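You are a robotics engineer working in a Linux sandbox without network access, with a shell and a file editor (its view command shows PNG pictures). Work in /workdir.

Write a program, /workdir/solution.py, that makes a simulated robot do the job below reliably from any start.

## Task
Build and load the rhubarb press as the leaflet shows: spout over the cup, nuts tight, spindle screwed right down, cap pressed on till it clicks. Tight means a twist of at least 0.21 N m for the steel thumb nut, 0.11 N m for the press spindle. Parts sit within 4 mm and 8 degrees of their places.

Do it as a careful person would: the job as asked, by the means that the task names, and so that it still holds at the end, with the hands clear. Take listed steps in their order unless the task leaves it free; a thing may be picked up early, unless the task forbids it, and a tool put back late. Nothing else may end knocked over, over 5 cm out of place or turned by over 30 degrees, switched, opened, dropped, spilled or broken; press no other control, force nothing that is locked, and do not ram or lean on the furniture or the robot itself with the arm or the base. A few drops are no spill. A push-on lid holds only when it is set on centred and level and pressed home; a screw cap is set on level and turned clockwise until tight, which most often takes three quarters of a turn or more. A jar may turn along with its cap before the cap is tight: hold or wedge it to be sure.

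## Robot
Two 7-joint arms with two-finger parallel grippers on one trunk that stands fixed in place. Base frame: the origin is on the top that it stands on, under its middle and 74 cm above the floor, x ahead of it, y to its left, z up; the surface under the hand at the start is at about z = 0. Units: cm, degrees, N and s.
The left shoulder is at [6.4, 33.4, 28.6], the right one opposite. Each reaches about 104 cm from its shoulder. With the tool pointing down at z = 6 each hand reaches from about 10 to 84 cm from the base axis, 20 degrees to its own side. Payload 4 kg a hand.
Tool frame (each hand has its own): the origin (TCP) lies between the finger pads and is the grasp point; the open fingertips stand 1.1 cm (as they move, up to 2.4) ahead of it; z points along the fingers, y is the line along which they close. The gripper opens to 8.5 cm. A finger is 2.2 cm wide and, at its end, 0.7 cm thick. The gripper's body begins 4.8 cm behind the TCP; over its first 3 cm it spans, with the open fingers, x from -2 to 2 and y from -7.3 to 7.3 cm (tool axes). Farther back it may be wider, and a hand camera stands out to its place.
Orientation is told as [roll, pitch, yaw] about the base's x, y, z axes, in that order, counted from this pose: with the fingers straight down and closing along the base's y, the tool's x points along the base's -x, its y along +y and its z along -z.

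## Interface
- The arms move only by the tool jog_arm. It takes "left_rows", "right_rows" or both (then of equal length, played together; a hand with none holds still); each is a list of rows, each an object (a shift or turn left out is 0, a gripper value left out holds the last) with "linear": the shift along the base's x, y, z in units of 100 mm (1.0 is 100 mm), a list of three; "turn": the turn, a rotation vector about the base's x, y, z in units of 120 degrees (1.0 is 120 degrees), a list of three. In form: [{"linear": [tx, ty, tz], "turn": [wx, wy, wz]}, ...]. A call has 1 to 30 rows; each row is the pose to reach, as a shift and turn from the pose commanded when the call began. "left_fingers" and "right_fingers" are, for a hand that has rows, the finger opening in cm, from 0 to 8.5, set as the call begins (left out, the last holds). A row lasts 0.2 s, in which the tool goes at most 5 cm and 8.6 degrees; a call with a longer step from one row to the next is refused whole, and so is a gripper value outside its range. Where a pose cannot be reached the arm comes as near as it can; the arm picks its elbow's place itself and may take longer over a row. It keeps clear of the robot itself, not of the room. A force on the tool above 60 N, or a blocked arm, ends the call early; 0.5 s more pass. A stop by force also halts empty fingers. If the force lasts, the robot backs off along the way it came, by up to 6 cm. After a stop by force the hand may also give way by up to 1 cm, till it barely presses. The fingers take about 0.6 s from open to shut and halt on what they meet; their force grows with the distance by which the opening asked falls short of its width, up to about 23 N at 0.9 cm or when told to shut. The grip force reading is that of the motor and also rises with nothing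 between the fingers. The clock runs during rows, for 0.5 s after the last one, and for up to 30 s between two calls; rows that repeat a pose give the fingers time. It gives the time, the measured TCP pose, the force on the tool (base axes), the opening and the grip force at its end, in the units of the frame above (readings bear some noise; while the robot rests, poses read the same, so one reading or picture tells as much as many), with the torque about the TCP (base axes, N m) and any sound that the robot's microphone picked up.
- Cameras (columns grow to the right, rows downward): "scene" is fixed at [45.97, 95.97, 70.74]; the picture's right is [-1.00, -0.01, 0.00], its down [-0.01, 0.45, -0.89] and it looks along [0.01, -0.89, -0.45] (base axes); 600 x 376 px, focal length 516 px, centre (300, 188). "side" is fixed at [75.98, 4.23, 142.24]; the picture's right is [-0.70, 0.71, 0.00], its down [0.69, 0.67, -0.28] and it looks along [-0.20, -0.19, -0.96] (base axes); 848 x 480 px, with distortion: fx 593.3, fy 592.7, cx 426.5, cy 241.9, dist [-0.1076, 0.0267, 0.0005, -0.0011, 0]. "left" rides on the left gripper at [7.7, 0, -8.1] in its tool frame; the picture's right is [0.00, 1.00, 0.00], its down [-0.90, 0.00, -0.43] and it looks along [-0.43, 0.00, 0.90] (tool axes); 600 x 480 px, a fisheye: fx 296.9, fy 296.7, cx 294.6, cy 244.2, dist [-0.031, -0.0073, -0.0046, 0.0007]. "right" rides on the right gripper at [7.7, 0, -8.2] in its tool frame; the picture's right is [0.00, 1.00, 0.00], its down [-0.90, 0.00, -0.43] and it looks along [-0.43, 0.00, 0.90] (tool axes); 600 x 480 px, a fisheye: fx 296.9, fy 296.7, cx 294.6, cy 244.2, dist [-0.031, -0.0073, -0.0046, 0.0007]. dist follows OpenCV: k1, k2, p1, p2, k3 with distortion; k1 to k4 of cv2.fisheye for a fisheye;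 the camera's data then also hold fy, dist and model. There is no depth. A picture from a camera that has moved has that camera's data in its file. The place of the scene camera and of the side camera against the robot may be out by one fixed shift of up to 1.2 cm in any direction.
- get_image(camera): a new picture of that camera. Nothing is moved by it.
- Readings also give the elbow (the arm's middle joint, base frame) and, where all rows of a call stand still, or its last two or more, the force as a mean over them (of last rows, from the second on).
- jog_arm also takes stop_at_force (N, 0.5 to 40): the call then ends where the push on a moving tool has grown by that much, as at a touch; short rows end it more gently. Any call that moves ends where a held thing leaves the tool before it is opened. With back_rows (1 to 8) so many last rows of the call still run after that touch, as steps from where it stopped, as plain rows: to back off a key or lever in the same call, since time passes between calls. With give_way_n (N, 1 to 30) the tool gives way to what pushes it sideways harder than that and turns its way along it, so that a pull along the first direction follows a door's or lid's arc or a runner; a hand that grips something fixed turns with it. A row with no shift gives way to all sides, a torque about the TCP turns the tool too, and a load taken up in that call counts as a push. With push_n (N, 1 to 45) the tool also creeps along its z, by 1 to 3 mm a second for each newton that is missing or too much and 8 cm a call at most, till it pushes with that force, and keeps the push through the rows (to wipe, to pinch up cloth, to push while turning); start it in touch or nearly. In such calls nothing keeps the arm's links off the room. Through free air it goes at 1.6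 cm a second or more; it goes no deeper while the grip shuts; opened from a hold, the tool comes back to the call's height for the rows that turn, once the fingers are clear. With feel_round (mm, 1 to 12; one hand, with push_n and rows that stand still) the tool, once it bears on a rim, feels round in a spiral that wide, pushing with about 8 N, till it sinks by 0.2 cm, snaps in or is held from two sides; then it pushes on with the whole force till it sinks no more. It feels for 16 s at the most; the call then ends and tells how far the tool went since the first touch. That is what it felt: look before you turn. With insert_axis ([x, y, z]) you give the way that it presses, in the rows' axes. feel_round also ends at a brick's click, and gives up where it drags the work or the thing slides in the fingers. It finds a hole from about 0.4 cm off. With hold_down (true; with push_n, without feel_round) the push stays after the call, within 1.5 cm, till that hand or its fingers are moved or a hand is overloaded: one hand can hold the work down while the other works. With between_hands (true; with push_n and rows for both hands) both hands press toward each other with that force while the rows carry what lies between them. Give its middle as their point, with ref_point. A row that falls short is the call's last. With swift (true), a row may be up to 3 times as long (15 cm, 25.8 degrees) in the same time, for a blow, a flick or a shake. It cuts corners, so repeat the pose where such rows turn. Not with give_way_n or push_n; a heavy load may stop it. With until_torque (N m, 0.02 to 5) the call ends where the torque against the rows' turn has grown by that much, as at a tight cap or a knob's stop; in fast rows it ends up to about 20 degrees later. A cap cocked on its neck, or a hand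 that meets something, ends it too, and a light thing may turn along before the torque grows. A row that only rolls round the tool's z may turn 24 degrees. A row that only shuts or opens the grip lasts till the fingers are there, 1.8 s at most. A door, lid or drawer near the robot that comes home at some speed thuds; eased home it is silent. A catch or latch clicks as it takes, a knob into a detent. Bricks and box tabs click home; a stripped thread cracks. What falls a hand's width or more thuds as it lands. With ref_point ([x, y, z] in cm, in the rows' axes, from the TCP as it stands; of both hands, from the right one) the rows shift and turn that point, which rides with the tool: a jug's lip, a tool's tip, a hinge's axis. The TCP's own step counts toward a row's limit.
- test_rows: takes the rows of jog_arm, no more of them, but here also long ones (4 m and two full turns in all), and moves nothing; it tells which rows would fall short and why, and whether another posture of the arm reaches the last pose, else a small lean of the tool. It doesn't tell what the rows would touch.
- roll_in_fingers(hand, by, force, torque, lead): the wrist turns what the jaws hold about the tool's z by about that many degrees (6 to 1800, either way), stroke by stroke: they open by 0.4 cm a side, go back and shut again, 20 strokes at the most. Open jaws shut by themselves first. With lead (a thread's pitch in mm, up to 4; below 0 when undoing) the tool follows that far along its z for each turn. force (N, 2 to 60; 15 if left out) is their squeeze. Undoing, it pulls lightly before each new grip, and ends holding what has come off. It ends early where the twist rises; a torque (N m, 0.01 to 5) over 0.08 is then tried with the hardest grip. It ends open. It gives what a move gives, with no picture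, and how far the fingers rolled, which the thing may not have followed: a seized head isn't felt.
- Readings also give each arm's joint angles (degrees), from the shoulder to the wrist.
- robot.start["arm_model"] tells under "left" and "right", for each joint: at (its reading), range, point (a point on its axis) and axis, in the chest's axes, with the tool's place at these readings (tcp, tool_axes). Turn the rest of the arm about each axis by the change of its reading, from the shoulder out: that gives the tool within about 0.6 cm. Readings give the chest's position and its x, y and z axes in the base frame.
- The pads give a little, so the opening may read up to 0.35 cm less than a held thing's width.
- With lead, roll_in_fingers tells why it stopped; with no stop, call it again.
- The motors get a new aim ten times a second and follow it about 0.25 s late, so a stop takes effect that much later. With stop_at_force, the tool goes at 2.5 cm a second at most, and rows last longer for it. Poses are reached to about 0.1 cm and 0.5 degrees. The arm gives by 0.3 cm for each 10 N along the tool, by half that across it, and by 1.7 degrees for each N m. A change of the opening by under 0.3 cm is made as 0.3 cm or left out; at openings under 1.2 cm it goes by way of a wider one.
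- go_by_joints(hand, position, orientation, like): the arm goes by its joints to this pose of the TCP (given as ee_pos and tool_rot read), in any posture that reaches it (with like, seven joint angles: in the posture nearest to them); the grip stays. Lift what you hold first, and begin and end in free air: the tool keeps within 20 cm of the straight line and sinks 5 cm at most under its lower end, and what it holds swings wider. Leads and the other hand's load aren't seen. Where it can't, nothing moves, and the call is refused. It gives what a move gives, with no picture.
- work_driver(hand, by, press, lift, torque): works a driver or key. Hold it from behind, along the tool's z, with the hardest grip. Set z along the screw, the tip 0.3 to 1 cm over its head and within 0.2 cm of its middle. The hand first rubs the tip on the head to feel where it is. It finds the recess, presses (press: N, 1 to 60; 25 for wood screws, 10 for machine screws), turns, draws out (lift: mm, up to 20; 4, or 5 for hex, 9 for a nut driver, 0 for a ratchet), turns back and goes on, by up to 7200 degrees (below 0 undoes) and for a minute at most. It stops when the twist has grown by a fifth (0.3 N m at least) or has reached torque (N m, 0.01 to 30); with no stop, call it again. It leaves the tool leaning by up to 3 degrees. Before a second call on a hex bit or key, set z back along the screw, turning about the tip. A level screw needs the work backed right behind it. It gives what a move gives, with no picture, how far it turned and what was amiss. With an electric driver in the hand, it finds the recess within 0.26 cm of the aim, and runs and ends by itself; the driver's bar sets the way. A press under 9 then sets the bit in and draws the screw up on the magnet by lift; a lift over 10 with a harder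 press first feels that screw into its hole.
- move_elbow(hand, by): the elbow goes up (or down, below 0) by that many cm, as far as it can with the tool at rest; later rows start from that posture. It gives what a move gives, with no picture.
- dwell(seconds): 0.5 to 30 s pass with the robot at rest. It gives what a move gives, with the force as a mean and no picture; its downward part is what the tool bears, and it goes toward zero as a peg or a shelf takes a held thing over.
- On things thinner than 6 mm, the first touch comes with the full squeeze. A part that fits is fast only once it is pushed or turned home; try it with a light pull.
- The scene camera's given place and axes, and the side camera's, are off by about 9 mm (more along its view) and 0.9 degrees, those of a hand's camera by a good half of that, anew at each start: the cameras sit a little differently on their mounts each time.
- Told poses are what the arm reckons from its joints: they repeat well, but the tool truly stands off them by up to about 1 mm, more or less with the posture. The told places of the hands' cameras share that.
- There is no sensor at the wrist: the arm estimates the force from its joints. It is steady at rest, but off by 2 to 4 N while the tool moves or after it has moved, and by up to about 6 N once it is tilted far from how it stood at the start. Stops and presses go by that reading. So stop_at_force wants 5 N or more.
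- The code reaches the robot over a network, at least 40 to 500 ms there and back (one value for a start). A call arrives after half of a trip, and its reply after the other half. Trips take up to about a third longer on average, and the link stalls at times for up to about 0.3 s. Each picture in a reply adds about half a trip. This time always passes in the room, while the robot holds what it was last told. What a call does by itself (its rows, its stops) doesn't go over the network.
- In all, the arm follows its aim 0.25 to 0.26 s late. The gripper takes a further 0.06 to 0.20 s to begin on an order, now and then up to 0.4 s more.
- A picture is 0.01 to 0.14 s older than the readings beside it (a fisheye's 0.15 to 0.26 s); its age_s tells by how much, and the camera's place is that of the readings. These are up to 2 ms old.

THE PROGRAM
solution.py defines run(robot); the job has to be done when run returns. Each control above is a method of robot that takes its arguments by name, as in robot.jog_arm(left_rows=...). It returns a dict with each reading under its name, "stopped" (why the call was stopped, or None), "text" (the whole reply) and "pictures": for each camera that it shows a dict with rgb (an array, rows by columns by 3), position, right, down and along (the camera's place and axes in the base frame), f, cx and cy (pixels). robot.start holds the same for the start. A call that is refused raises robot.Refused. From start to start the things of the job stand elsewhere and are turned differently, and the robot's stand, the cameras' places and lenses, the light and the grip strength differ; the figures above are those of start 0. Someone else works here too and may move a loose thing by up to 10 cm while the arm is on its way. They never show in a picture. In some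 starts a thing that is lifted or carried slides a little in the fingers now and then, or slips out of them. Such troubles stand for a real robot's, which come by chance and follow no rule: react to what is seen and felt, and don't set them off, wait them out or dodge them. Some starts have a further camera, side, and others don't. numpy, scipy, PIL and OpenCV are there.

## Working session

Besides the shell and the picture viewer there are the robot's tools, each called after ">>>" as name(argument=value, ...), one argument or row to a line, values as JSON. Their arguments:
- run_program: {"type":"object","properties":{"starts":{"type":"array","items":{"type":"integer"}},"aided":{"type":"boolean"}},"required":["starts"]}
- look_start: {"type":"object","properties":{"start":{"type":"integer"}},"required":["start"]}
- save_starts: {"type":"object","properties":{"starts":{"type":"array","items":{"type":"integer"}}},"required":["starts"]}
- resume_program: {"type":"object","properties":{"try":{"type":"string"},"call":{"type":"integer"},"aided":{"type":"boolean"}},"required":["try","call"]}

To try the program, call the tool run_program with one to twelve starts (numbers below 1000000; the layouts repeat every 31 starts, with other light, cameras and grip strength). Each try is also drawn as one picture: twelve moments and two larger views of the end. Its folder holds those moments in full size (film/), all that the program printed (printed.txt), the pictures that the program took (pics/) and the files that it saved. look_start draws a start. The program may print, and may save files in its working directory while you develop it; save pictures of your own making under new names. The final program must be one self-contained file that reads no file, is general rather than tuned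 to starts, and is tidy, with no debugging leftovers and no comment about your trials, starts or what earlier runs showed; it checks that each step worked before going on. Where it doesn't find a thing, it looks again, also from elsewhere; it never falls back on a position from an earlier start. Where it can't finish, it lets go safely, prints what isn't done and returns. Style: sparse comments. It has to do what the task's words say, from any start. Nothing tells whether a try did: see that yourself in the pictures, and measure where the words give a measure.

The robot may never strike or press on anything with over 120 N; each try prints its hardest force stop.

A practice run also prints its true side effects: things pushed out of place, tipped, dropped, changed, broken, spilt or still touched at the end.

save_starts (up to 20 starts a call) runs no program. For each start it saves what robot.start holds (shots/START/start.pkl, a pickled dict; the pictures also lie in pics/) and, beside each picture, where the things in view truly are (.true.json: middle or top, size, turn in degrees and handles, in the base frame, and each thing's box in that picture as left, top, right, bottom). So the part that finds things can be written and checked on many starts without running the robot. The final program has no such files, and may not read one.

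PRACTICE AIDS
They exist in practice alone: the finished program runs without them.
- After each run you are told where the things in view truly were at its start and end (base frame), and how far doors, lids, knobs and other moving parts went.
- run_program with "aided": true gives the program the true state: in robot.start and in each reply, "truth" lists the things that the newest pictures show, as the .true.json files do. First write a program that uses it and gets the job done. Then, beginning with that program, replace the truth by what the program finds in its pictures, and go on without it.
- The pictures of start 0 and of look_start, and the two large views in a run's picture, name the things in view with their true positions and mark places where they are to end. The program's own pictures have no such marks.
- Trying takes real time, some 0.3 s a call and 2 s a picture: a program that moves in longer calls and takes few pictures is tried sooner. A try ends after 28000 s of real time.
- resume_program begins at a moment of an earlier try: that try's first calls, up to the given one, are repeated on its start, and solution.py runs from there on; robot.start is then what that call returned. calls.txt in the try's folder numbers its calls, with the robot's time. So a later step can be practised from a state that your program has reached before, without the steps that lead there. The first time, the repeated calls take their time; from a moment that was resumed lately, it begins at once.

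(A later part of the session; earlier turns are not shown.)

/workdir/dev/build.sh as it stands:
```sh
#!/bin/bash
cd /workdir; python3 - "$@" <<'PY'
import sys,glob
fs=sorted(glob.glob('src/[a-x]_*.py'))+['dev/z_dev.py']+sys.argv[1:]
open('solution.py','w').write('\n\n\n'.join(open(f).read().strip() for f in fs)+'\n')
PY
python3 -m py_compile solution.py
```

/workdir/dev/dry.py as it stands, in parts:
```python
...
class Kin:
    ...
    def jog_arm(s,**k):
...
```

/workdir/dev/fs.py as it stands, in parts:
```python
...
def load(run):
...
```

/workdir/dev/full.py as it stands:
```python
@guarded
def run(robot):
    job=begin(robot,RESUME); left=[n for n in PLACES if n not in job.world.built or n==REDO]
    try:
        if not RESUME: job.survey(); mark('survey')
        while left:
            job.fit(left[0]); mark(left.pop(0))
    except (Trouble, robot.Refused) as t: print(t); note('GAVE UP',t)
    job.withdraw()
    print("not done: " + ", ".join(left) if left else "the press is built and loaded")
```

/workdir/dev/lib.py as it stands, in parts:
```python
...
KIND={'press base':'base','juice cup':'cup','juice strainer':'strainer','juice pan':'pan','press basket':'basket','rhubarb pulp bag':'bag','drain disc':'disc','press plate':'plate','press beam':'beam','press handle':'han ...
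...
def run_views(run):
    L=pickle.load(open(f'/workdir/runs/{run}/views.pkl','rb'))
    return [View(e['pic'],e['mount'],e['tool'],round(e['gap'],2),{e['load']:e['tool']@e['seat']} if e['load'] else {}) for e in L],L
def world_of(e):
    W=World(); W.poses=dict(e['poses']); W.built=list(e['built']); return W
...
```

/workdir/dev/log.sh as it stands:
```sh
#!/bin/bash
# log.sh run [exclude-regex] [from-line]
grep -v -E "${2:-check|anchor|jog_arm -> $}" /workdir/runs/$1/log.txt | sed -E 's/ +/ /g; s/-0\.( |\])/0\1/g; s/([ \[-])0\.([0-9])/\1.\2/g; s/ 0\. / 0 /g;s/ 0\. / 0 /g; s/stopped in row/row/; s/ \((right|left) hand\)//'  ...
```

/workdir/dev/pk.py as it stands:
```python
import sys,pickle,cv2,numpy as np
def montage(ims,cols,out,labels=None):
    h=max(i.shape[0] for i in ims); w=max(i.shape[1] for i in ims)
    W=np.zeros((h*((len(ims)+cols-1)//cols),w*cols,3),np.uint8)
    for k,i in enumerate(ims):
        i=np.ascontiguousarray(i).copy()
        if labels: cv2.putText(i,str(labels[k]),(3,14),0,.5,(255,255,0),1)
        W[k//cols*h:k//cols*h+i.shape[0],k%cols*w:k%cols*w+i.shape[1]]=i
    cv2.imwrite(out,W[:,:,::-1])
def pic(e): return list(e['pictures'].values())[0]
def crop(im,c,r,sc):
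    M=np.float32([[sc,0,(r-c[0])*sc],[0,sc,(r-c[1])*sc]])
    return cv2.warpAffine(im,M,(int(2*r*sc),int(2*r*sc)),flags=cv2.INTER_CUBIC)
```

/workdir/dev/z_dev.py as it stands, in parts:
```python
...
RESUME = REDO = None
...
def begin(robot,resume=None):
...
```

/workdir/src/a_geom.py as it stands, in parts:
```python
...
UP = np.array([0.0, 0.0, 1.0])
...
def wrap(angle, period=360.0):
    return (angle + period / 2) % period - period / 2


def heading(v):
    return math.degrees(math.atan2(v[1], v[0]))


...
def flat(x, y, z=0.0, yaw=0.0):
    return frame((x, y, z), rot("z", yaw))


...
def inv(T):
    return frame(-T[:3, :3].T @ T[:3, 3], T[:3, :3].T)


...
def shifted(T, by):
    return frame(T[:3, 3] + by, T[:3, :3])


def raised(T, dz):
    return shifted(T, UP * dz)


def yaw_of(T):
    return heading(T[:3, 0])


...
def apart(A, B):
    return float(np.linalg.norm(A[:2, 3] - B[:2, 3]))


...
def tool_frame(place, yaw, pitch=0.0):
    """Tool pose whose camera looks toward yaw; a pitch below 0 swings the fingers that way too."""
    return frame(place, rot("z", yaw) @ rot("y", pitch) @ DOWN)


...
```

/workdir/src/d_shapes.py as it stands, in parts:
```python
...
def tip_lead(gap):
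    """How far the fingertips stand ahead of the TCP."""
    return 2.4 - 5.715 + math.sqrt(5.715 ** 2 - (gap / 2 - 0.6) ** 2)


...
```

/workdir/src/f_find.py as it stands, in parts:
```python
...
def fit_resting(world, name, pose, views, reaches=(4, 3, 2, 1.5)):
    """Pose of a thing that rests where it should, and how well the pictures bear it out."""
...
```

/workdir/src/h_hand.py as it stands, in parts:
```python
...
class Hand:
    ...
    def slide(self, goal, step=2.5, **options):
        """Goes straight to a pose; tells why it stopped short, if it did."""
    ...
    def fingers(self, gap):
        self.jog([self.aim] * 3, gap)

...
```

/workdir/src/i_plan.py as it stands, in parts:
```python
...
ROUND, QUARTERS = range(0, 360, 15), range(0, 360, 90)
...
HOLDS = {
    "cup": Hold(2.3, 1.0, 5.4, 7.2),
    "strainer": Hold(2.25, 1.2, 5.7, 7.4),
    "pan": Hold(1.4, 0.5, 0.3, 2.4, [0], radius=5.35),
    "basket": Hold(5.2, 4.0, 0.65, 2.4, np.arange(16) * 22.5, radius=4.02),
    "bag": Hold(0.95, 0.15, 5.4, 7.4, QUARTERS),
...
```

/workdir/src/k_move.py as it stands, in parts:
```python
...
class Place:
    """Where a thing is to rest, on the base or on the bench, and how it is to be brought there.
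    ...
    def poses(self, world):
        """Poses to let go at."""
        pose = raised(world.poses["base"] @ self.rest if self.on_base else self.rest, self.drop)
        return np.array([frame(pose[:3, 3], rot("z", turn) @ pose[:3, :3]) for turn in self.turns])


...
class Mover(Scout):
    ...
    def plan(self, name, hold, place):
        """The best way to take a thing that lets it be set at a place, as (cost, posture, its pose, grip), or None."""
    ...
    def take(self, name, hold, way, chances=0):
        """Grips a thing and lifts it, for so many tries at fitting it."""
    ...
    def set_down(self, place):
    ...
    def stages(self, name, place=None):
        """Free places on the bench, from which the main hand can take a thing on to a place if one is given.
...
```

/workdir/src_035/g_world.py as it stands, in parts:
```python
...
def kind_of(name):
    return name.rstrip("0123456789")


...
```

View /workdir/pics/m1.png

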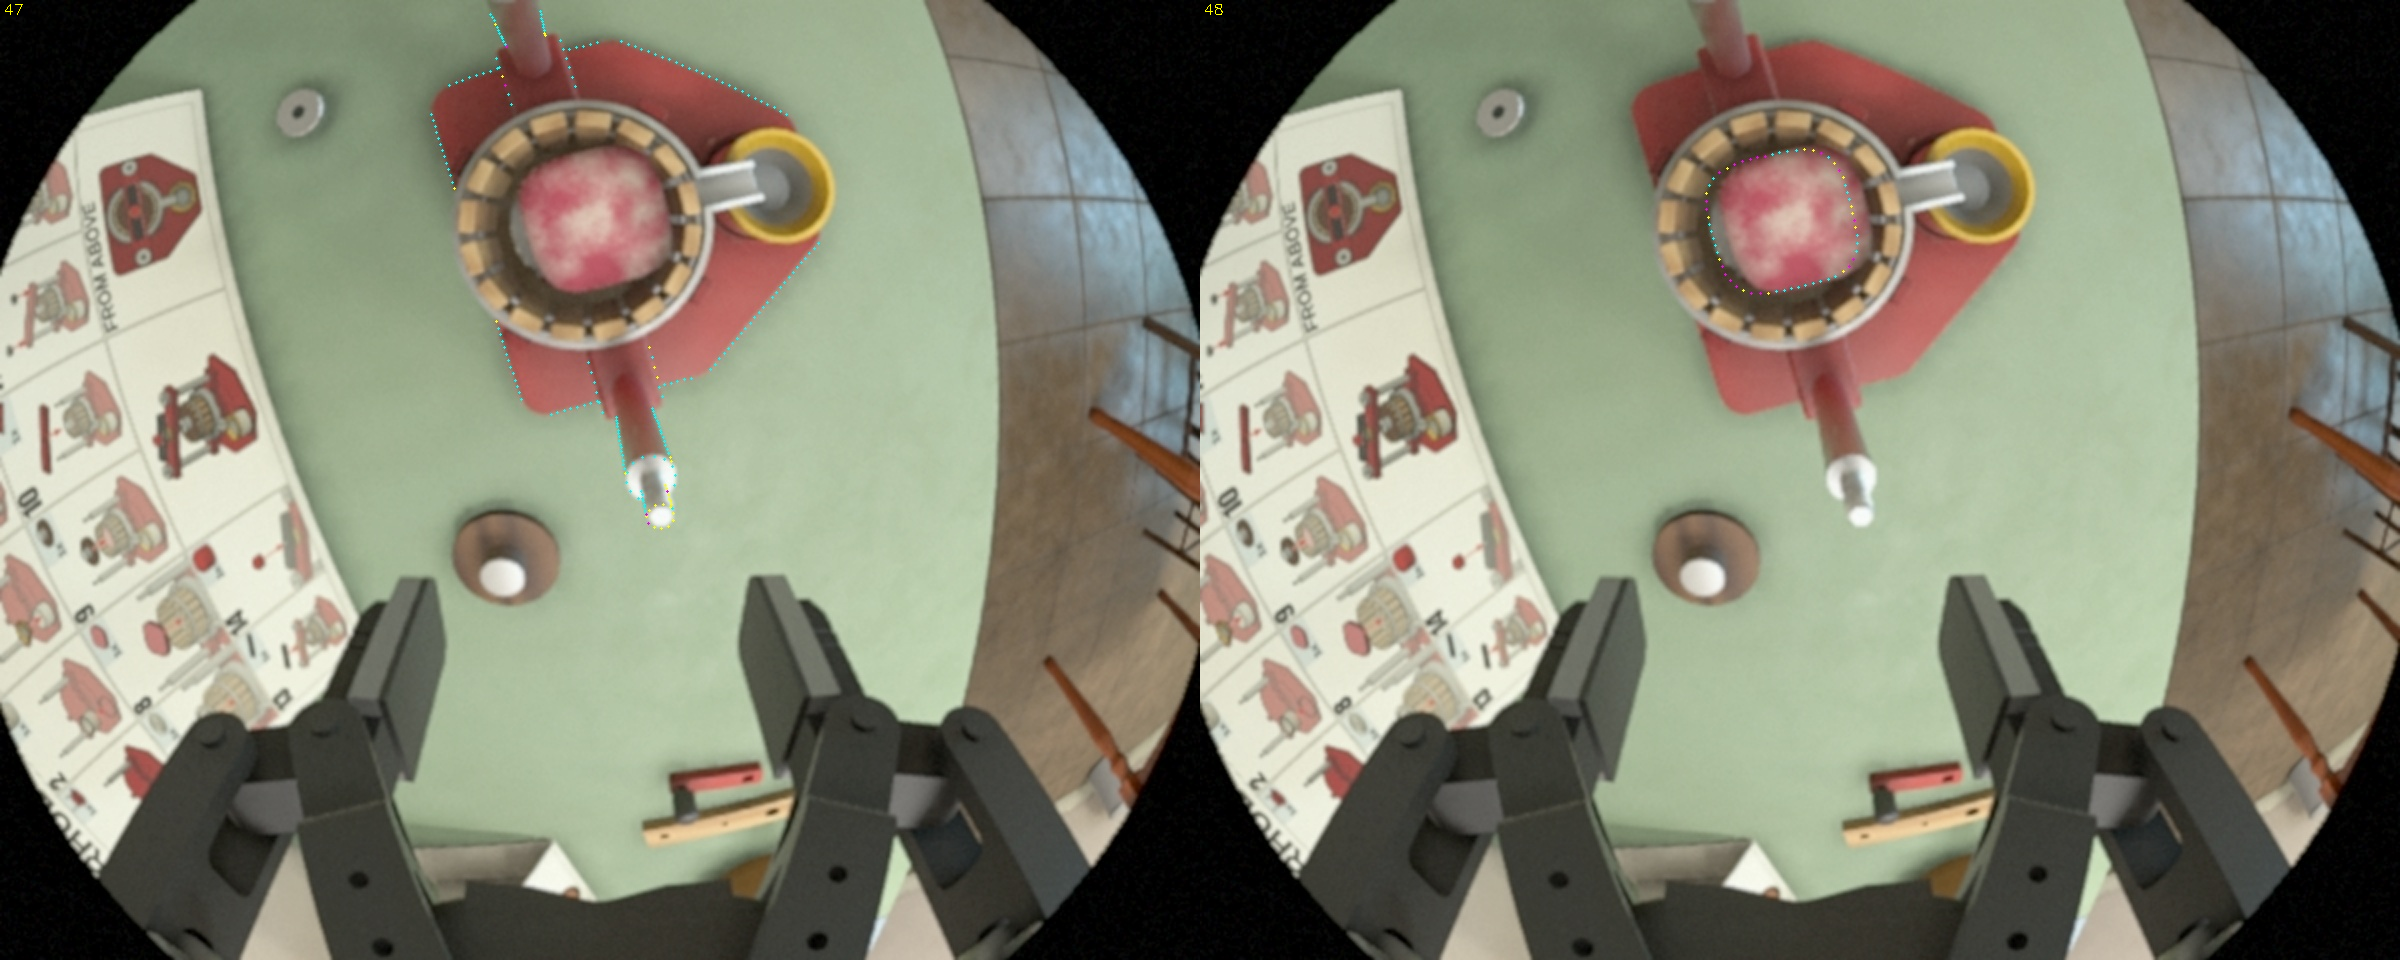

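```bash
cd /workdir && cat > dev/land.py <<'E'
exec(open('/workdir/dev/lib.py').read())
import os
for pat in sys.argv[1:]:
  for d in sorted(glob.glob(f'/workdir/runs/{pat}_start*')):
    if not os.path.exists(d+'/views.pkl'): continue
    L=pickle.load(open(d+'/views.pkl','rb')); out=''
    for a,b in zip(L,L[1:]):
        if a['load'] in('bag1','bag2','disc') and b['load'] is None and a['load'] in b['built'] and a['truth']:
            k=kind_of(a['load']); T=a['tool']; p=(T@a['seat'])[:3,3]
            ta=min((t for t in a['truth'] if KIND.get(t['name'])==k),key=lambda t:np.linalg.norm(t['centre']-p))
            tb=max((t for t in b['truth'] if KIND.get(t['name'])==k and np.linalg.norm((t['centre']-p)[:2])<2),key=lambda t:t['centre'][2])
            e=np.array(tb['centre'])-ta['centre']; y=T[:3,1]; x=np.cross(y,UP)
            pitch=math.degrees(math.atan2(-T[2,0],-T[2,2]))
            out+=f" {a['load']} p{pitch:3.0f} g{a['gap']:.2f} t{ta['tilt']} ({10*e@x:2.0f},{10*e@y:2.0f}) |"
    if out: print(os.path.basename(d)[:3],os.path.basename(d)[9:],out)
E
python3 dev/land.py 030 034 035 039
cat > /tmp/a.py <<'E'
exec(open('/workdir/dev/lib.py').read())
V,L=run_views('039_start57'); e=L[54]; W=world_of(e); v=V[53]
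pose=W.poses['bag2']; ax=W.poses['base'][:3,3]
r=[]
for dx in np.arange(-.9,1,.3):
  for dy in np.arange(-.9,1,.3):
    p,f=fit_resting(W,'bag2',shifted(pose,(dx,dy,0)),[v],(5,3,2,1.5)); r.append((round(f.support,2),*np.round((p[:3,3]-ax)[:2],1).tolist()))
print(sorted(set(r))[::-1][:8])
E
python3 /tmp/a.py
```

```text
030 0  bag1 p -0 g5.41 t0 ( 1, 1) | disc p -0 g5.78 t0 ( 1, 0) | bag2 p -0 g5.41 t1 ( 1, 1) |
030 24  bag1 p  0 g5.40 t2 (-0,-1) | disc p -0 g5.76 t0 (-0, 1) | bag2 p 20 g5.40 t1 ( 0, 0) |
034 38  bag1 p-10 g5.40 t0 ( 1, 1) | disc p  0 g5.80 t0 ( 0,-0) | bag2 p -0 g5.40 t0 ( 0,-1) |
034 53  bag1 p -0 g5.40 t1 (-1,-1) | disc p-10 g5.80 t0 ( 0, 0) | bag2 p  0 g5.40 t0 ( 0,-0) |
034 54  bag1 p  0 g5.40 t0 (-1, 0) | disc p -0 g5.75 t0 (-1, 0) | bag2 p -0 g5.40 t1 (-0,-1) |
034 56  bag1 p  0 g5.40 t1 ( 1,-1) | disc p -0 g5.80 t0 ( 0, 1) | bag2 p -0 g5.40 t1 ( 0,-0) |
034 57  bag1 p -0 g5.36 t0 ( 1, 0) | disc p 10 g5.76 t0 ( 0, 1) | bag2 p -0 g5.36 t1 (-1,-1) |
034 58  bag1 p  0 g5.40 t1 ( 1, 0) | disc p-20 g5.74 t0 ( 2,-5) | bag2 p -0 g5.40 t1 ( 0,-2) |
035 35  bag1 p -0 g5.40 t1 ( 1,-1) | disc p  0 g5.80 t0 ( 0,-0) | bag2 p -0 g5.40 t1 ( 0, 1) |
035 57  bag1 p -0 g5.40 t0 ( 0, 0) | disc p-10 g5.76 t0 ( 0, 0) | bag2 p -0 g5.40 t0 ( 0,-0) |
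035 59  bag1 p  0 g5.40 t1 ( 0,-0) | disc p-10 g5.81 t0 (-1, 0) | bag2 p  0 g5.40 t0 ( 0, 0) |
035 60  bag1 p -0 g5.40 t0 (-1, 2) | disc p -0 g5.81 t0 ( 1,-0) | bag2 p -0 g5.40 t0 ( 1, 1) |
035 61  bag1 p-32 g5.40 t1 ( 1,-1) | disc p -0 g5.76 t0 ( 0, 0) | bag2 p  0 g5.40 t1 (-1,-4) |
039 57  bag1 p  0 g5.36 t1 ( 1, 2) | disc p 10 g5.76 t0 ( 0, 0) | bag2 p  0 g5.40 t1 (-0, 5) |
[(np.float64(0.59), 0.4, 0.5), (np.float64(0.42), 0.7, 0.7), (np.float64(0.39), 0.8, 0.9), (np.float64(0.39), -0.0, 0.1), (np.float64(0.38), 0.8, 0.1), (np.float64(0.38), -0.0, 0.1), (np.float64(0.37), 0.6, -0.8), (np.float64(0.37), -0.0, 1.0)]
```

```bash
cd /workdir && cat > dev/drop.py <<'E'
@guarded
def run(robot):
    job=begin(robot,('038_start57',26) if 0 else RESUME); W=job.world; h=job.hand
    def true(kind,p):
        r=job.robot.robot.get_image(camera=h.side); t=min((t for t in r['truth'] if KIND.get(t['name'])==kind),key=lambda t:np.linalg.norm(np.array(t['centre'])[:2]-p[:2])); return flat(*t['centre'][:2],0,t['yaw'])
    name='bag1'; stage=next(job.stages(name)); job.take(name,HOLDS['bag'],job.plan(name,HOLDS['bag'],stage)); job.set_down(stage)
    home=W.poses[name]; yaw0=heading(-h.aim[:3,0]); rng=np.random.default_rng(1); res={}
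    P=true('bag',home[:3,3])
    for n in range(14):
        for style in 'ABCD':
            yaw=yaw0+wrap(yaw_of(P)-yaw0,90); depth=.42 if style!='D' else .25
            tool=tool_frame((P[0,3]+rng.normal()*.08,P[1,3]+rng.normal()*.08,.95-depth+tip_lead(5.4)),yaw+rng.normal())
            h.slide(tool,fingers=7.4); h.fingers(0)
            up=raised(tool_frame((*home[:2,3],tool[2,3]),yaw0),3.3); h.slide(up); h.slide(up)
            if h.gap<5: res.setdefault(style,[]).append('lost'); h.slide(raised(up,2),fingers=7.4); P=true('bag',home[:3,3]); continue
            c=(up@inv(tool)@P)[:3,3]
            if style=='C': h.fingers(5.2)
            h.fingers(6.3 if style in 'AD' else 8.5)
            P=true('bag',home[:3,3]); res.setdefault(style,[]).append(round(10*(P[:3,3]-c)@up[:3,1]))
    for s,v in res.items(): print(s,v)
E
grep "MARK survey" runs/038_start57/log.txt; echo "RESUME=('038_start57',26)" > /tmp/res.py; dev/build.sh dev/drop.py /tmp/res.py
```

```text
[26|p11] MARK survey 57 s
```

>>> resume_program(
  try="038_start57",
  call=26,
  aided=true,
)

```text
start 57: the program ran to its end; ended at 483 s after 365 calls; force stops 0; side effects: none; picture: runs/040_start57/film.png
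truly, at the start (base frame, cm): press base middle [54.1, -35.7, 9.2], turned 135.0 degrees; juice cup middle [52.7, -13.3, 1.8], turned 108.0 degrees; juice strainer middle [63.1, -22.8, 1.3], turned -75.0 degrees; juice pan middle [75.8, -43.5, 1.1], turned 137.0 degrees; press basket middle [87.8, -50.0, 2.9], turned 143.0 degrees; rhubarb pulp bag middle [67.7, -54.2, 0.9], turned -137.0 degrees; drain disc middle [73.0, -61.3, 0.5], turned 164.0 degrees; rhubarb pulp bag middle [64.0, -70.3, 0.9], turned -33.0 degrees; press plate middle [57.5, -58.7, 1.4], turned 38.0 degrees; press beam middle [31.7, 1.9, 0.9], turned -45.0 degrees; press handle middle [23.5, -19.9, 0.7], turned -36.0 degrees; steel thumb nut middle [44.5, -23.7, 0.8], turned 127.0 degrees; steel thumb nut middle [33.8, -38.9, 0.8], turned -145.0 degrees; press spindle middle [44.0, -8.7, 1.4], turned 45.0 degrees; spindle cap middle [43.6, 1.8, 0.9], turned 107.0 degrees; rhubarb press leaflet middle [30.9, -61.6, 13.3], turned 131.0 degrees
truly, at the end (base frame, cm): press base middle [54.1, -35.7, 9.2], turned 135.0 degrees; juice cup middle [52.7, -13.3, 1.8], turned 108.0 degrees; juice strainer middle [63.1, -22.8, 1.3], turned -75.0 degrees; juice pan middle [75.8, -43.5, 1.1], turned 137.0 degrees; press basket middle [87.8, -50.0, 2.9], turned 143.0 degrees; rhubarb pulp bag middle [45.5, -53.2, 0.9], turned -165.0 degrees; drain disc middle [73.0, -61.3, 0.5], turned 164.0 degrees; rhubarb pulp bag middle [64.0, -70.3, 0.9], turned -33.0 degrees; press plate middle [57.5, -58.7, 1.4], turned 38.0 degrees; press beam middle [31.7, 1.9, 0.9], turned -45.0 degrees; press handle middle [23.5, -19.9, 0.7], turned -36.0 degrees; steel thumb nut middle [44.5, -23.7, 0.8], turned 127.0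 degrees; steel thumb nut middle [33.8, -38.9, 0.8], turned -145.0 degrees; press spindle middle [44.0, -8.7, 1.4], turned 45.0 degrees; spindle cap middle [43.6, 1.8, 0.9], turned 107.0 degrees; rhubarb press leaflet middle [30.9, -61.6, 13.3], turned 131.0 degrees
A [1, 0, -1, -1, 0, 0, 1, 0, 1, 0, -1, 0, 0, 0]
B [1, 0, 0, -1, 1, 0, 1, 0, -1, 0, 2, 0, 1, 1]
C [0, 1, -1, 0, -1, 0, 1, 0, 1, 0, 1, -1, 0, 0]
D [1, 1, 0, 0, 0, 1, 0, 0, -1, -1, 1, 0, 0, 2]
```

```bash
cd /workdir && sed -i "s/ g{a\['gap'\]:.2f} t{ta\['tilt'\]}/ d{ta['centre'][2]-apply(T,[0,0,tip_lead(a['gap'])])[2]:.2f} x{(ta['centre']-T[:3,3])@x:.1f} q{wrap(ta['yaw']-heading(y),90) if k=='bag' else 0:.0f}/" dev/land.py; python3 dev/land.py 034 035 039 | sed 's/disc[^|]*|//'
sed -i "s/for style in 'ABCD':/for style in 'ABCabc':/; s/depth=.42 if style!='D' else .25/depth=.58 if style in 'ABC' else .75/; s/if style=='C'/if style in 'Cc'/; s/style in 'AD'/style in 'Aa'/; s/range(14)/range(10)/" dev/drop.py; dev/build.sh dev/drop.py /tmp/res.py
```

```text
034 38  bag1 p-10 d0.40 x-0.2 q-1 ( 1, 1) |  bag2 p -0 d0.38 x-0.2 q-0 ( 0,-1) |
034 53  bag1 p -0 d0.47 x-0.0 q-0 (-1,-1) |  bag2 p  0 d0.33 x-0.1 q1 ( 0,-0) |
034 54  bag1 p  0 d0.34 x0.0 q-0 (-1, 0) |  bag2 p -0 d0.46 x-0.0 q-0 (-0,-1) |
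034 56  bag1 p  0 d0.44 x-0.1 q-0 ( 1,-1) |  bag2 p -0 d0.35 x-0.1 q-1 ( 0,-0) |
034 57  bag1 p -0 d0.34 x-0.2 q-0 ( 1, 0) |  bag2 p -0 d0.34 x0.0 q-0 (-1,-1) |
034 58  bag1 p  0 d0.41 x-0.0 q-0 ( 1, 0) |  bag2 p -0 d0.34 x-0.0 q-0 ( 0,-2) |
035 35  bag1 p -0 d0.38 x-0.1 q-0 ( 1,-1) |  bag2 p -0 d0.44 x-0.0 q-0 ( 0, 1) |
035 57  bag1 p -0 d0.38 x-0.1 q-2 ( 0, 0) |  bag2 p -0 d0.40 x-0.1 q-1 ( 0,-0) |
035 59  bag1 p  0 d0.49 x-0.0 q-0 ( 0,-0) |  bag2 p  0 d0.33 x-0.1 q-1 ( 0, 0) |
035 60  bag1 p -0 d0.34 x0.1 q0 (-1, 2) |  bag2 p -0 d0.41 x-0.4 q-0 ( 1, 1) |
035 61  bag1 p-32 d0.31 x-0.9 q-0 ( 1,-1) |  bag2 p  0 d0.36 x-0.1 q-0 (-1,-4) |
039 57  bag1 p  0 d0.31 x-0.2 q-0 ( 1, 2) |  bag2 p  0 d0.28 x-0.0 q-1 (-0, 5) |
```

>>> resume_program(
  try="038_start57",
  call=26,
  aided=true,
)

```text
start 57: the program ran to its end; ended at 519 s after 395 calls; force stops 0; side effects: none; picture: runs/041_start57/film.png
truly, at the start (base frame, cm): press base middle [54.1, -35.7, 9.2], turned 135.0 degrees; juice cup middle [52.7, -13.3, 1.8], turned 108.0 degrees; juice strainer middle [63.1, -22.8, 1.3], turned -75.0 degrees; juice pan middle [75.8, -43.5, 1.1], turned 137.0 degrees; press basket middle [87.8, -50.0, 2.9], turned 143.0 degrees; rhubarb pulp bag middle [67.7, -54.2, 0.9], turned -137.0 degrees; drain disc middle [73.0, -61.3, 0.5], turned 164.0 degrees; rhubarb pulp bag middle [64.0, -70.3, 0.9], turned -33.0 degrees; press plate middle [57.5, -58.7, 1.4], turned 38.0 degrees; press beam middle [31.7, 1.9, 0.9], turned -45.0 degrees; press handle middle [23.5, -19.9, 0.7], turned -36.0 degrees; steel thumb nut middle [44.5, -23.7, 0.8], turned 127.0 degrees; steel thumb nut middle [33.8, -38.9, 0.8], turned -145.0 degrees; press spindle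 middle [44.0, -8.7, 1.4], turned 45.0 degrees; spindle cap middle [43.6, 1.8, 0.9], turned 107.0 degrees; rhubarb press leaflet middle [30.9, -61.6, 13.3], turned 131.0 degrees
truly, at the end (base frame, cm): press base middle [54.1, -35.7, 9.2], turned 135.0 degrees; juice cup middle [52.7, -13.3, 1.8], turned 108.0 degrees; juice strainer middle [63.1, -22.8, 1.3], turned -75.0 degrees; juice pan middle [75.8, -43.5, 1.1], turned 137.0 degrees; press basket middle [87.8, -50.0, 2.9], turned 143.0 degrees; rhubarb pulp bag middle [45.7, -53.3, 0.9], turned 179.0 degrees; drain disc middle [73.0, -61.3, 0.5], turned 164.0 degrees; rhubarb pulp bag middle [64.0, -70.3, 0.9], turned -33.0 degrees; press plate middle [57.5, -58.7, 1.4], turned 38.0 degrees; press beam middle [31.7, 1.9, 0.9], turned -45.0 degrees; press handle middle [23.5, -19.9, 0.7], turned -36.0 degrees; steel thumb nut middle [44.5, -23.7, 0.8], turned 127.0 degrees; steel thumb nut middle [33.8, -38.9, 0.8], turned -145.0 degrees; press spindle middle [44.0, -8.7, 1.4], turned 45.0 degrees; spindle cap middle [43.6, 1.8, 0.9], turned 107.0 degrees; rhubarb press leaflet middle [30.9, -61.6, 13.3], turned 131.0 degrees
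A [1, -11, -11, -11, 0, 0, -11, 0, 0, -10]
B [1, 0, -11, -11, 0, 0, 0, 0, 0, 2]
C [0, -2, -1, 0, 1, 1, 0, 0, -1, 0]
a [3, 0, 10, -1, 9, 9, -1, 10, 10, 0]
b [2, 9, 3, 2, -1, -1, -1, 13, -10, 3]
c [9, -1, 0, 1, 9, -2, 1, 1, 0, -1]
```

```bash
cd /workdir && sed -n 420,430p runs/039_start57/calls.txt; head -3 runs/039_start57/calls.txt; cat > dev/d2.py <<'E'
def run(robot):
    side='right'; rows=[{}]*3
    for g in GAPS: r=robot.jog_arm(right_rows=rows,right_fingers=g); print(r['right_finger_gap'],end=' ')
    r=robot.get_image(camera='right'); print([(t['centre'],t['tilt']) for t in r['truth'] if 'bag' in t['name'] or 'disc' in t['name']])
E
(echo "GAPS=[6.3]"; cat dev/d2.py) > solution.py
```

```text
420 877.9 s jog_arm
421 879.7 s jog_arm
422 879.9 s get_image
423 881.0 s go_by_joints
424 883.5 s jog_arm
425 884.9 s jog_arm
426 886.3 s jog_arm
427 887.8 s go_by_joints
428 888.0 s get_image
429 890.1 s jog_arm
430 892.4 s go_by_joints
1 1.4 s jog_arm
2 4.2 s go_by_joints
3 6.5 s go_by_joints
```

>>> resume_program(
  try="039_start57",
  call=424,
  aided=true,
)

```text
start 57: the program ran to its end; ended at 884 s after 2 calls; force stops 0; side effects: none; picture: runs/042_start57/film.png
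truly, at the start (base frame, cm): press base middle [54.1, -35.7, 9.2], turned 135.0 degrees; juice cup middle [52.7, -13.3, 1.8], turned 108.0 degrees; juice strainer middle [63.1, -22.8, 1.3], turned -75.0 degrees; juice pan middle [75.8, -43.5, 1.1], turned 137.0 degrees; press basket middle [87.8, -50.0, 2.9], turned 143.0 degrees; rhubarb pulp bag middle [67.7, -54.2, 0.9], turned -137.0 degrees; drain disc middle [73.0, -61.3, 0.5], turned 164.0 degrees; rhubarb pulp bag middle [64.0, -70.3, 0.9], turned -33.0 degrees; press plate middle [57.5, -58.7, 1.4], turned 38.0 degrees; press beam middle [31.7, 1.9, 0.9], turned -45.0 degrees; press handle middle [23.5, -19.9, 0.7], turned -36.0 degrees; steel thumb nut middle [44.5, -23.7, 0.8], turned 127.0 degrees; steel thumb nut middle [33.8, -38.9, 0.8], turned -145.0 degrees; press spindle middle [44.0, -8.7, 1.4], turned 45.0 degrees; spindle cap middle [43.6, 1.8, 0.9], turned 107.0 degrees; rhubarb press leaflet middle [30.9, -61.6, 13.3], turned 131.0 degrees
truly, at the end (base frame, cm): press base middle [54.1, -35.7, 9.2], turned 135.0 degrees; juice cup middle [58.5, -31.6, 2.8], turned -4.0 degrees; juice strainer middle [58.6, -31.6, 4.1], turned -96.0 degrees; juice pan middle [52.5, -37.3, 6.7], turned 136.0 degrees; press basket middle [51.6, -38.3, 8.9], turned 158.0 degrees; rhubarb pulp bag middle [51.6, -38.2, 6.9], turned -136.0 degrees; drain disc middle [51.6, -38.0, 8.3], turned 131.0 degrees; rhubarb pulp bag middle [51.7, -38.1, 9.6], turned 45.0 degrees; press plate middle [57.5, -58.7, 1.4], turned 38.0 degrees; press beam middle [31.7, 1.9, 0.9], turned -45.0 degrees; press handle middle [23.5, -19.9, 0.7], turned -36.0 degrees; steel thumb nut middle [45.6, -20.1, 0.8], turned -143.0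 degrees; steel thumb nut middle [33.8, -38.9, 0.8], turned -145.0 degrees; press spindle middle [44.0, -8.7, 1.4], turned 45.0 degrees; spindle cap middle [21.6, 18.8, 0.9], turned 155.0 degrees; spindle holder middle [37.5, -16.2, 2.3], turned 135.0 degrees
6.36 [([51.6, -38.2, 6.9], 0), ([51.6, -38.0, 8.3], 0), ([51.7, -38.1, 9.6], 0)]
```

```bash
cd /workdir && (echo "GAPS=[5.2,7.4]"; cat dev/d2.py) > solution.py
```

```text
(no output)
```

>>> resume_program(
  try="039_start57",
  call=424,
  aided=true,
)

```text
start 57: the program ran to its end; ended at 886 s after 3 calls; force stops 0; side effects: none; picture: runs/043_start57/film.png
truly, at the start (base frame, cm): press base middle [54.1, -35.7, 9.2], turned 135.0 degrees; juice cup middle [52.7, -13.3, 1.8], turned 108.0 degrees; juice strainer middle [63.1, -22.8, 1.3], turned -75.0 degrees; juice pan middle [75.8, -43.5, 1.1], turned 137.0 degrees; press basket middle [87.8, -50.0, 2.9], turned 143.0 degrees; rhubarb pulp bag middle [67.7, -54.2, 0.9], turned -137.0 degrees; drain disc middle [73.0, -61.3, 0.5], turned 164.0 degrees; rhubarb pulp bag middle [64.0, -70.3, 0.9], turned -33.0 degrees; press plate middle [57.5, -58.7, 1.4], turned 38.0 degrees; press beam middle [31.7, 1.9, 0.9], turned -45.0 degrees; press handle middle [23.5, -19.9, 0.7], turned -36.0 degrees; steel thumb nut middle [44.5, -23.7, 0.8], turned 127.0 degrees; steel thumb nut middle [33.8, -38.9, 0.8], turned -145.0 degrees; press spindle middle [44.0, -8.7, 1.4], turned 45.0 degrees; spindle cap middle [43.6, 1.8, 0.9], turned 107.0 degrees; rhubarb press leaflet middle [30.9, -61.6, 13.3], turned 131.0 degrees
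truly, at the end (base frame, cm): press base middle [54.1, -35.7, 9.2], turned 135.0 degrees; juice cup middle [58.5, -31.6, 2.8], turned -4.0 degrees; juice strainer middle [58.6, -31.6, 4.1], turned -96.0 degrees; juice pan middle [52.5, -37.3, 6.7], turned 136.0 degrees; press basket middle [51.6, -38.3, 8.9], turned 158.0 degrees; rhubarb pulp bag middle [51.6, -38.2, 6.9], turned -136.0 degrees; drain disc middle [51.6, -38.0, 8.3], turned 131.0 degrees; rhubarb pulp bag middle [51.7, -38.1, 9.6], turned 45.0 degrees; press plate middle [57.5, -58.7, 1.4], turned 38.0 degrees; press beam middle [31.7, 1.9, 0.9], turned -45.0 degrees; press handle middle [23.5, -19.9, 0.7], turned -36.0 degrees; steel thumb nut middle [45.6, -20.1, 0.8], turned -143.0 degrees; steel thumb nut middle [33.8, -38.9, 0.8], turned -145.0 degrees; press spindle middle [44.0, -8.7, 1.4], turned 45.0 degrees; spindle cap middle [21.6, 18.8, 0.9], turned 155.0 degrees; spindle holder middle [37.5, -16.2, 2.3], turned 135.0 degrees
5.24 7.44 [([51.6, -38.2, 6.9], 0), ([51.6, -38.0, 8.3], 0), ([51.7, -38.1, 9.6], 0)]
```

```bash
cd /workdir && cat > dev/drop.py <<'E'
@guarded
def run(robot):
    job=begin(robot,RESUME); W=job.world; h=job.hand
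    def true(p):
        r=job.robot.robot.get_image(camera=h.side); ts=sorted((t for t in r['truth'] if KIND.get(t['name']) in('bag','disc') and np.linalg.norm(np.array(t['centre'])[:2]-p[:2])<5),key=lambda t:t['centre'][2]); return [flat(*t['centre'],t['yaw']) for t in ts]
    stage=next(job.stages('pan')); spot=stage.rest[:3,3]
    for name,z in (('bag1',0),('disc',1.8),('bag2',2.7)):
        st=Place(flat(*spot[:2],z),ROUND,on_base=False,plumb=0); job.take(name,HOLDS[kind_of(name)],job.plan(name,HOLDS[kind_of(name)],st)); job.set_down(st)
    yaw0=heading(-h.aim[:3,0]); rng=np.random.default_rng(1); res={}
    B,D,P=true(spot)
    for n in range(16):
        for style in 'AaCc':
            if apart(B,D)>.5 or P[2,3]<3.4: print('restack'); return print(res)
            yaw=yaw0+wrap(yaw_of(P)-yaw0,90); depth=.42 if style in 'AC' else .28
            tool=tool_frame((P[0,3]+rng.normal()*.08,P[1,3]+rng.normal()*.08,2.7+.95-depth+tip_lead(5.4)),yaw+rng.normal())
            h.slide(tool,fingers=7.4); h.fingers(0); h.slide(raised(tool,1))
            up=raised(tool_frame((*D[:2,3],tool[2,3]),yaw0),3.3); h.slide(up)
            c=(up@inv(tool)@P)[:3,3]
            if style in 'Cc': h.fingers(h.gap-.2)
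            h.fingers(6.3 if style in 'Aa' else 7.4)
            D0=D; B,D,P=true(spot); res.setdefault(style,[]).append(f"{10*(P[:3,3]-c)@up[:3,1]:.0f}/{10*apart(D,D0):.0f}")
            if apart(B,D)>.3:
                for T,z,d in ((P,2.7,0),): 
                    t2=tool_frame((*P[:2,3],2.7+.95-.42+tip_lead(5.4)),yaw0+wrap(yaw_of(P)-yaw0,90)); h.slide(t2,fingers=7.4)
                    t3=tool_frame((*D[:2,3],1.8+.2+tip_lead(5.8)),heading(-t2[:3,0])); h.slide(t3); h.fingers(0); h.slide(raised(t3,.3)); h.slide(shifted(t3,[*(B-D)[:2,3],.3])); h.slide(shifted(t3,[*(B-D)[:2,3],0])); h.fingers(7.4); h.slide(raised(h.aim,4)); B,D,P=true(spot)
    for s,v in res.items(): print(s,*v)
E
dev/build.sh dev/drop.py /tmp/res.py
```

```text
(no output)
```

>>> resume_program(
  try="038_start57",
  call=26,
  aided=true,
)

```text
start 57: the program ran to its end; ended at 107 s after 15 calls; force stops 0; side effects: none; picture: runs/044_start57/film.png
truly, at the start (base frame, cm): press base middle [54.1, -35.7, 9.2], turned 135.0 degrees; juice cup middle [52.7, -13.3, 1.8], turned 108.0 degrees; juice strainer middle [63.1, -22.8, 1.3], turned -75.0 degrees; juice pan middle [75.8, -43.5, 1.1], turned 137.0 degrees; press basket middle [87.8, -50.0, 2.9], turned 143.0 degrees; rhubarb pulp bag middle [67.7, -54.2, 0.9], turned -137.0 degrees; drain disc middle [73.0, -61.3, 0.5], turned 164.0 degrees; rhubarb pulp bag middle [64.0, -70.3, 0.9], turned -33.0 degrees; press plate middle [57.5, -58.7, 1.4], turned 38.0 degrees; press beam middle [31.7, 1.9, 0.9], turned -45.0 degrees; press handle middle [23.5, -19.9, 0.7], turned -36.0 degrees; steel thumb nut middle [44.5, -23.7, 0.8], turned 127.0 degrees; steel thumb nut middle [33.8, -38.9, 0.8], turned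 -145.0 degrees; press spindle middle [44.0, -8.7, 1.4], turned 45.0 degrees; spindle cap middle [43.6, 1.8, 0.9], turned 107.0 degrees; rhubarb press leaflet middle [30.9, -61.6, 13.3], turned 131.0 degrees
truly, at the end (base frame, cm): press base middle [54.1, -35.7, 9.2], turned 135.0 degrees; juice cup middle [52.7, -13.3, 1.8], turned 108.0 degrees; juice strainer middle [63.1, -22.8, 1.3], turned -75.0 degrees; juice pan middle [75.8, -43.5, 1.1], turned 137.0 degrees; press basket middle [87.8, -50.0, 2.9], turned 143.0 degrees; rhubarb pulp bag middle [15.7, 0.9, 0.9], turned -75.0 degrees; drain disc middle [73.0, -61.3, 0.5], turned 164.0 degrees; rhubarb pulp bag middle [64.0, -70.3, 0.9], turned -33.0 degrees; press plate middle [57.5, -58.7, 1.4], turned 38.0 degrees; press beam middle [31.7, 1.9, 0.9], turned -45.0 degrees; press handle middle [23.5, -19.9, 0.7], turned -36.0 degrees; steel thumb nut middle [44.5, -23.7, 0.8], turned 127.0 degrees; steel thumb nut middle [33.8, -38.9, 0.8], turned -145.0 degrees; press spindle middle [44.0, -8.7, 1.4], turned 45.0 degrees; spindle cap middle [43.6, 1.8, 0.9], turned 107.0 degrees; spindle holder middle [37.5, -16.2, 2.3], turned 135.0 degrees
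EXC TypeError('cannot unpack non-iterable NoneType object') take:1541 < run:2139 < run:2121
```

```bash
cd /workdir && sed -i "s/stage=next(job.stages('pan')); spot=stage.rest\[:3,3\]/spot=np.array([45.6,-53.2,0])/; s/,plumb=0)/,plumb=20)/" dev/drop.py; dev/build.sh dev/drop.py /tmp/res.py
```

```text
(no output)
```

>>> resume_program(
  try="038_start57",
  call=26,
  aided=true,
)

```text
start 57: the program ran to its end; ended at 636 s after 495 calls; force stops 0; side effects: none; picture: runs/045_start57/film.png
truly, at the start (base frame, cm): press base middle [54.1, -35.7, 9.2], turned 135.0 degrees; juice cup middle [52.7, -13.3, 1.8], turned 108.0 degrees; juice strainer middle [63.1, -22.8, 1.3], turned -75.0 degrees; juice pan middle [75.8, -43.5, 1.1], turned 137.0 degrees; press basket middle [87.8, -50.0, 2.9], turned 143.0 degrees; rhubarb pulp bag middle [67.7, -54.2, 0.9], turned -137.0 degrees; drain disc middle [73.0, -61.3, 0.5], turned 164.0 degrees; rhubarb pulp bag middle [64.0, -70.3, 0.9], turned -33.0 degrees; press plate middle [57.5, -58.7, 1.4], turned 38.0 degrees; press beam middle [31.7, 1.9, 0.9], turned -45.0 degrees; press handle middle [23.5, -19.9, 0.7], turned -36.0 degrees; steel thumb nut middle [44.5, -23.7, 0.8], turned 127.0 degrees; steel thumb nut middle [33.8, -38.9, 0.8], turned -145.0 degrees; press spindle middle [44.0, -8.7, 1.4], turned 45.0 degrees; spindle cap middle [43.6, 1.8, 0.9], turned 107.0 degrees; rhubarb press leaflet middle [30.9, -61.6, 13.3], turned 131.0 degrees
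truly, at the end (base frame, cm): press base middle [54.1, -35.7, 9.2], turned 135.0 degrees; juice cup middle [52.7, -13.3, 1.8], turned 108.0 degrees; juice strainer middle [63.1, -22.8, 1.3], turned -75.0 degrees; juice pan middle [75.8, -43.5, 1.1], turned 137.0 degrees; press basket middle [87.8, -50.0, 2.9], turned 143.0 degrees; rhubarb pulp bag middle [45.7, -53.3, 0.9], turned 180.0 degrees; drain disc middle [45.5, -53.3, 2.3], turned -176.0 degrees; rhubarb pulp bag middle [45.4, -53.3, 3.6], turned -75.0 degrees; press plate middle [57.5, -58.7, 1.4], turned 38.0 degrees; press beam middle [31.7, 1.9, 0.9], turned -45.0 degrees; press handle middle [23.5, -19.9, 0.7], turned -36.0 degrees; steel thumb nut middle [44.5, -23.7, 0.8], turned 127.0 degrees; steel thumb nut middle [33.8, -38.9, 0.8], turned -145.0 degrees; press spindle middle [44.0, -8.7, 1.4], turned 45.0 degrees; spindle cap middle [43.6, 1.8, 0.9], turned 107.0 degrees; rhubarb press leaflet middle [30.9, -61.6, 13.3], turned 131.0 degrees
A 1/0 1/0 -1/0 -0/1 1/0 -0/0 2/0 1/0 5/1 4/2 3/0 0/0 1/0 0/0 -0/0 0/0
a 1/0 -1/0 0/0 3/0 1/0 0/0 -0/0 0/0 -1/0 6/0 2/0 1/0 0/0 1/0 4/0 -0/0
C 8/5 -3/2 -3/0 -1/0 -1/0 -1/0 -9/4 0/0 -0/3 6/1 -1/0 -1/0 8/2 6/0 1/0 -0/0
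c 9/3 -1/0 -1/0 -1/0 -1/0 -3/2 -4/0 1/0 -1/0 -1/1 -0/0 -4/0 0/0 1/0 -0/0 -0/0
```

```bash
cd /workdir; ls; ls src dev; wc -l src/*.py; cat dev/go.sh dev/build.sh dev/brief.sh
```

```text
__pycache__
dev
pics
runs
shots
solution.py
src
src_035
start0
dev:
bags.py
base0.py
brief.sh
build.sh
ct.npy
d2.py
drop.py
dry.py
dryall.sh
ex1.py
ex_base.py
ex_survey.py
fs.py
full.py
go.sh
held.py
land.py
lib.py
log.sh
m.py
meas.py
mont.py
mount0.npy
mount1.npy
near.py
pk.py
replay.py
sp.py
sub.py
surv.py
t1.py
tr.py
tum.py
tum2.py
why.py
z_dev.py

src:
a_geom.py
b_arm.py
c_view.py
d_shapes.py
e_fit.py
f_find.py
g_world.py
h_hand.py
i_plan.py
j_eye.py
k_move.py
l_job.py
   103 src/a_geom.py
    83 src/b_arm.py
    85 src/c_view.py
   246 src/d_shapes.py
    72 src/e_fit.py
   264 src/f_find.py
   170 src/g_world.py
   171 src/h_hand.py
   105 src/i_plan.py
   167 src/j_eye.py
   293 src/k_move.py
   285 src/l_job.py
  2044 total
#!/bin/bash
# go.sh [run call [redo]]
cd /workdir; if [ -n "$1" ]; then echo "RESUME=('$1',$2); REDO='$3'" > /tmp/res.py; else echo > /tmp/res.py; fi
dev/build.sh dev/full.py /tmp/res.py
#!/bin/bash
cd /workdir; python3 - "$@" <<'PY'
import sys,glob
fs=sorted(glob.glob('src/[a-x]_*.py'))+['dev/z_dev.py']+sys.argv[1:]
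open('solution.py','w').write('\n\n\n'.join(open(f).read().strip() for f in fs)+'\n')
PY
python3 -m py_compile solution.py
#!/bin/bash
for r in /workdir/runs/$1*; do r=$(basename $r); echo "== $r"; /workdir/dev/log.sh $r 'check|anchor|jog_arm -> $|#[0-9]+ load|#[0-9]+ seat|lowered|gripped|: force$|MARK|\] ways|inspect|roll_in|calibrated|measure |rolled|wanted|heard: snap' 1 ${2:-170} | awk '{k=$0; sub(/^[^ ]* /,"",k); if (!(k in s)) print; s[k]=1}'; done
```

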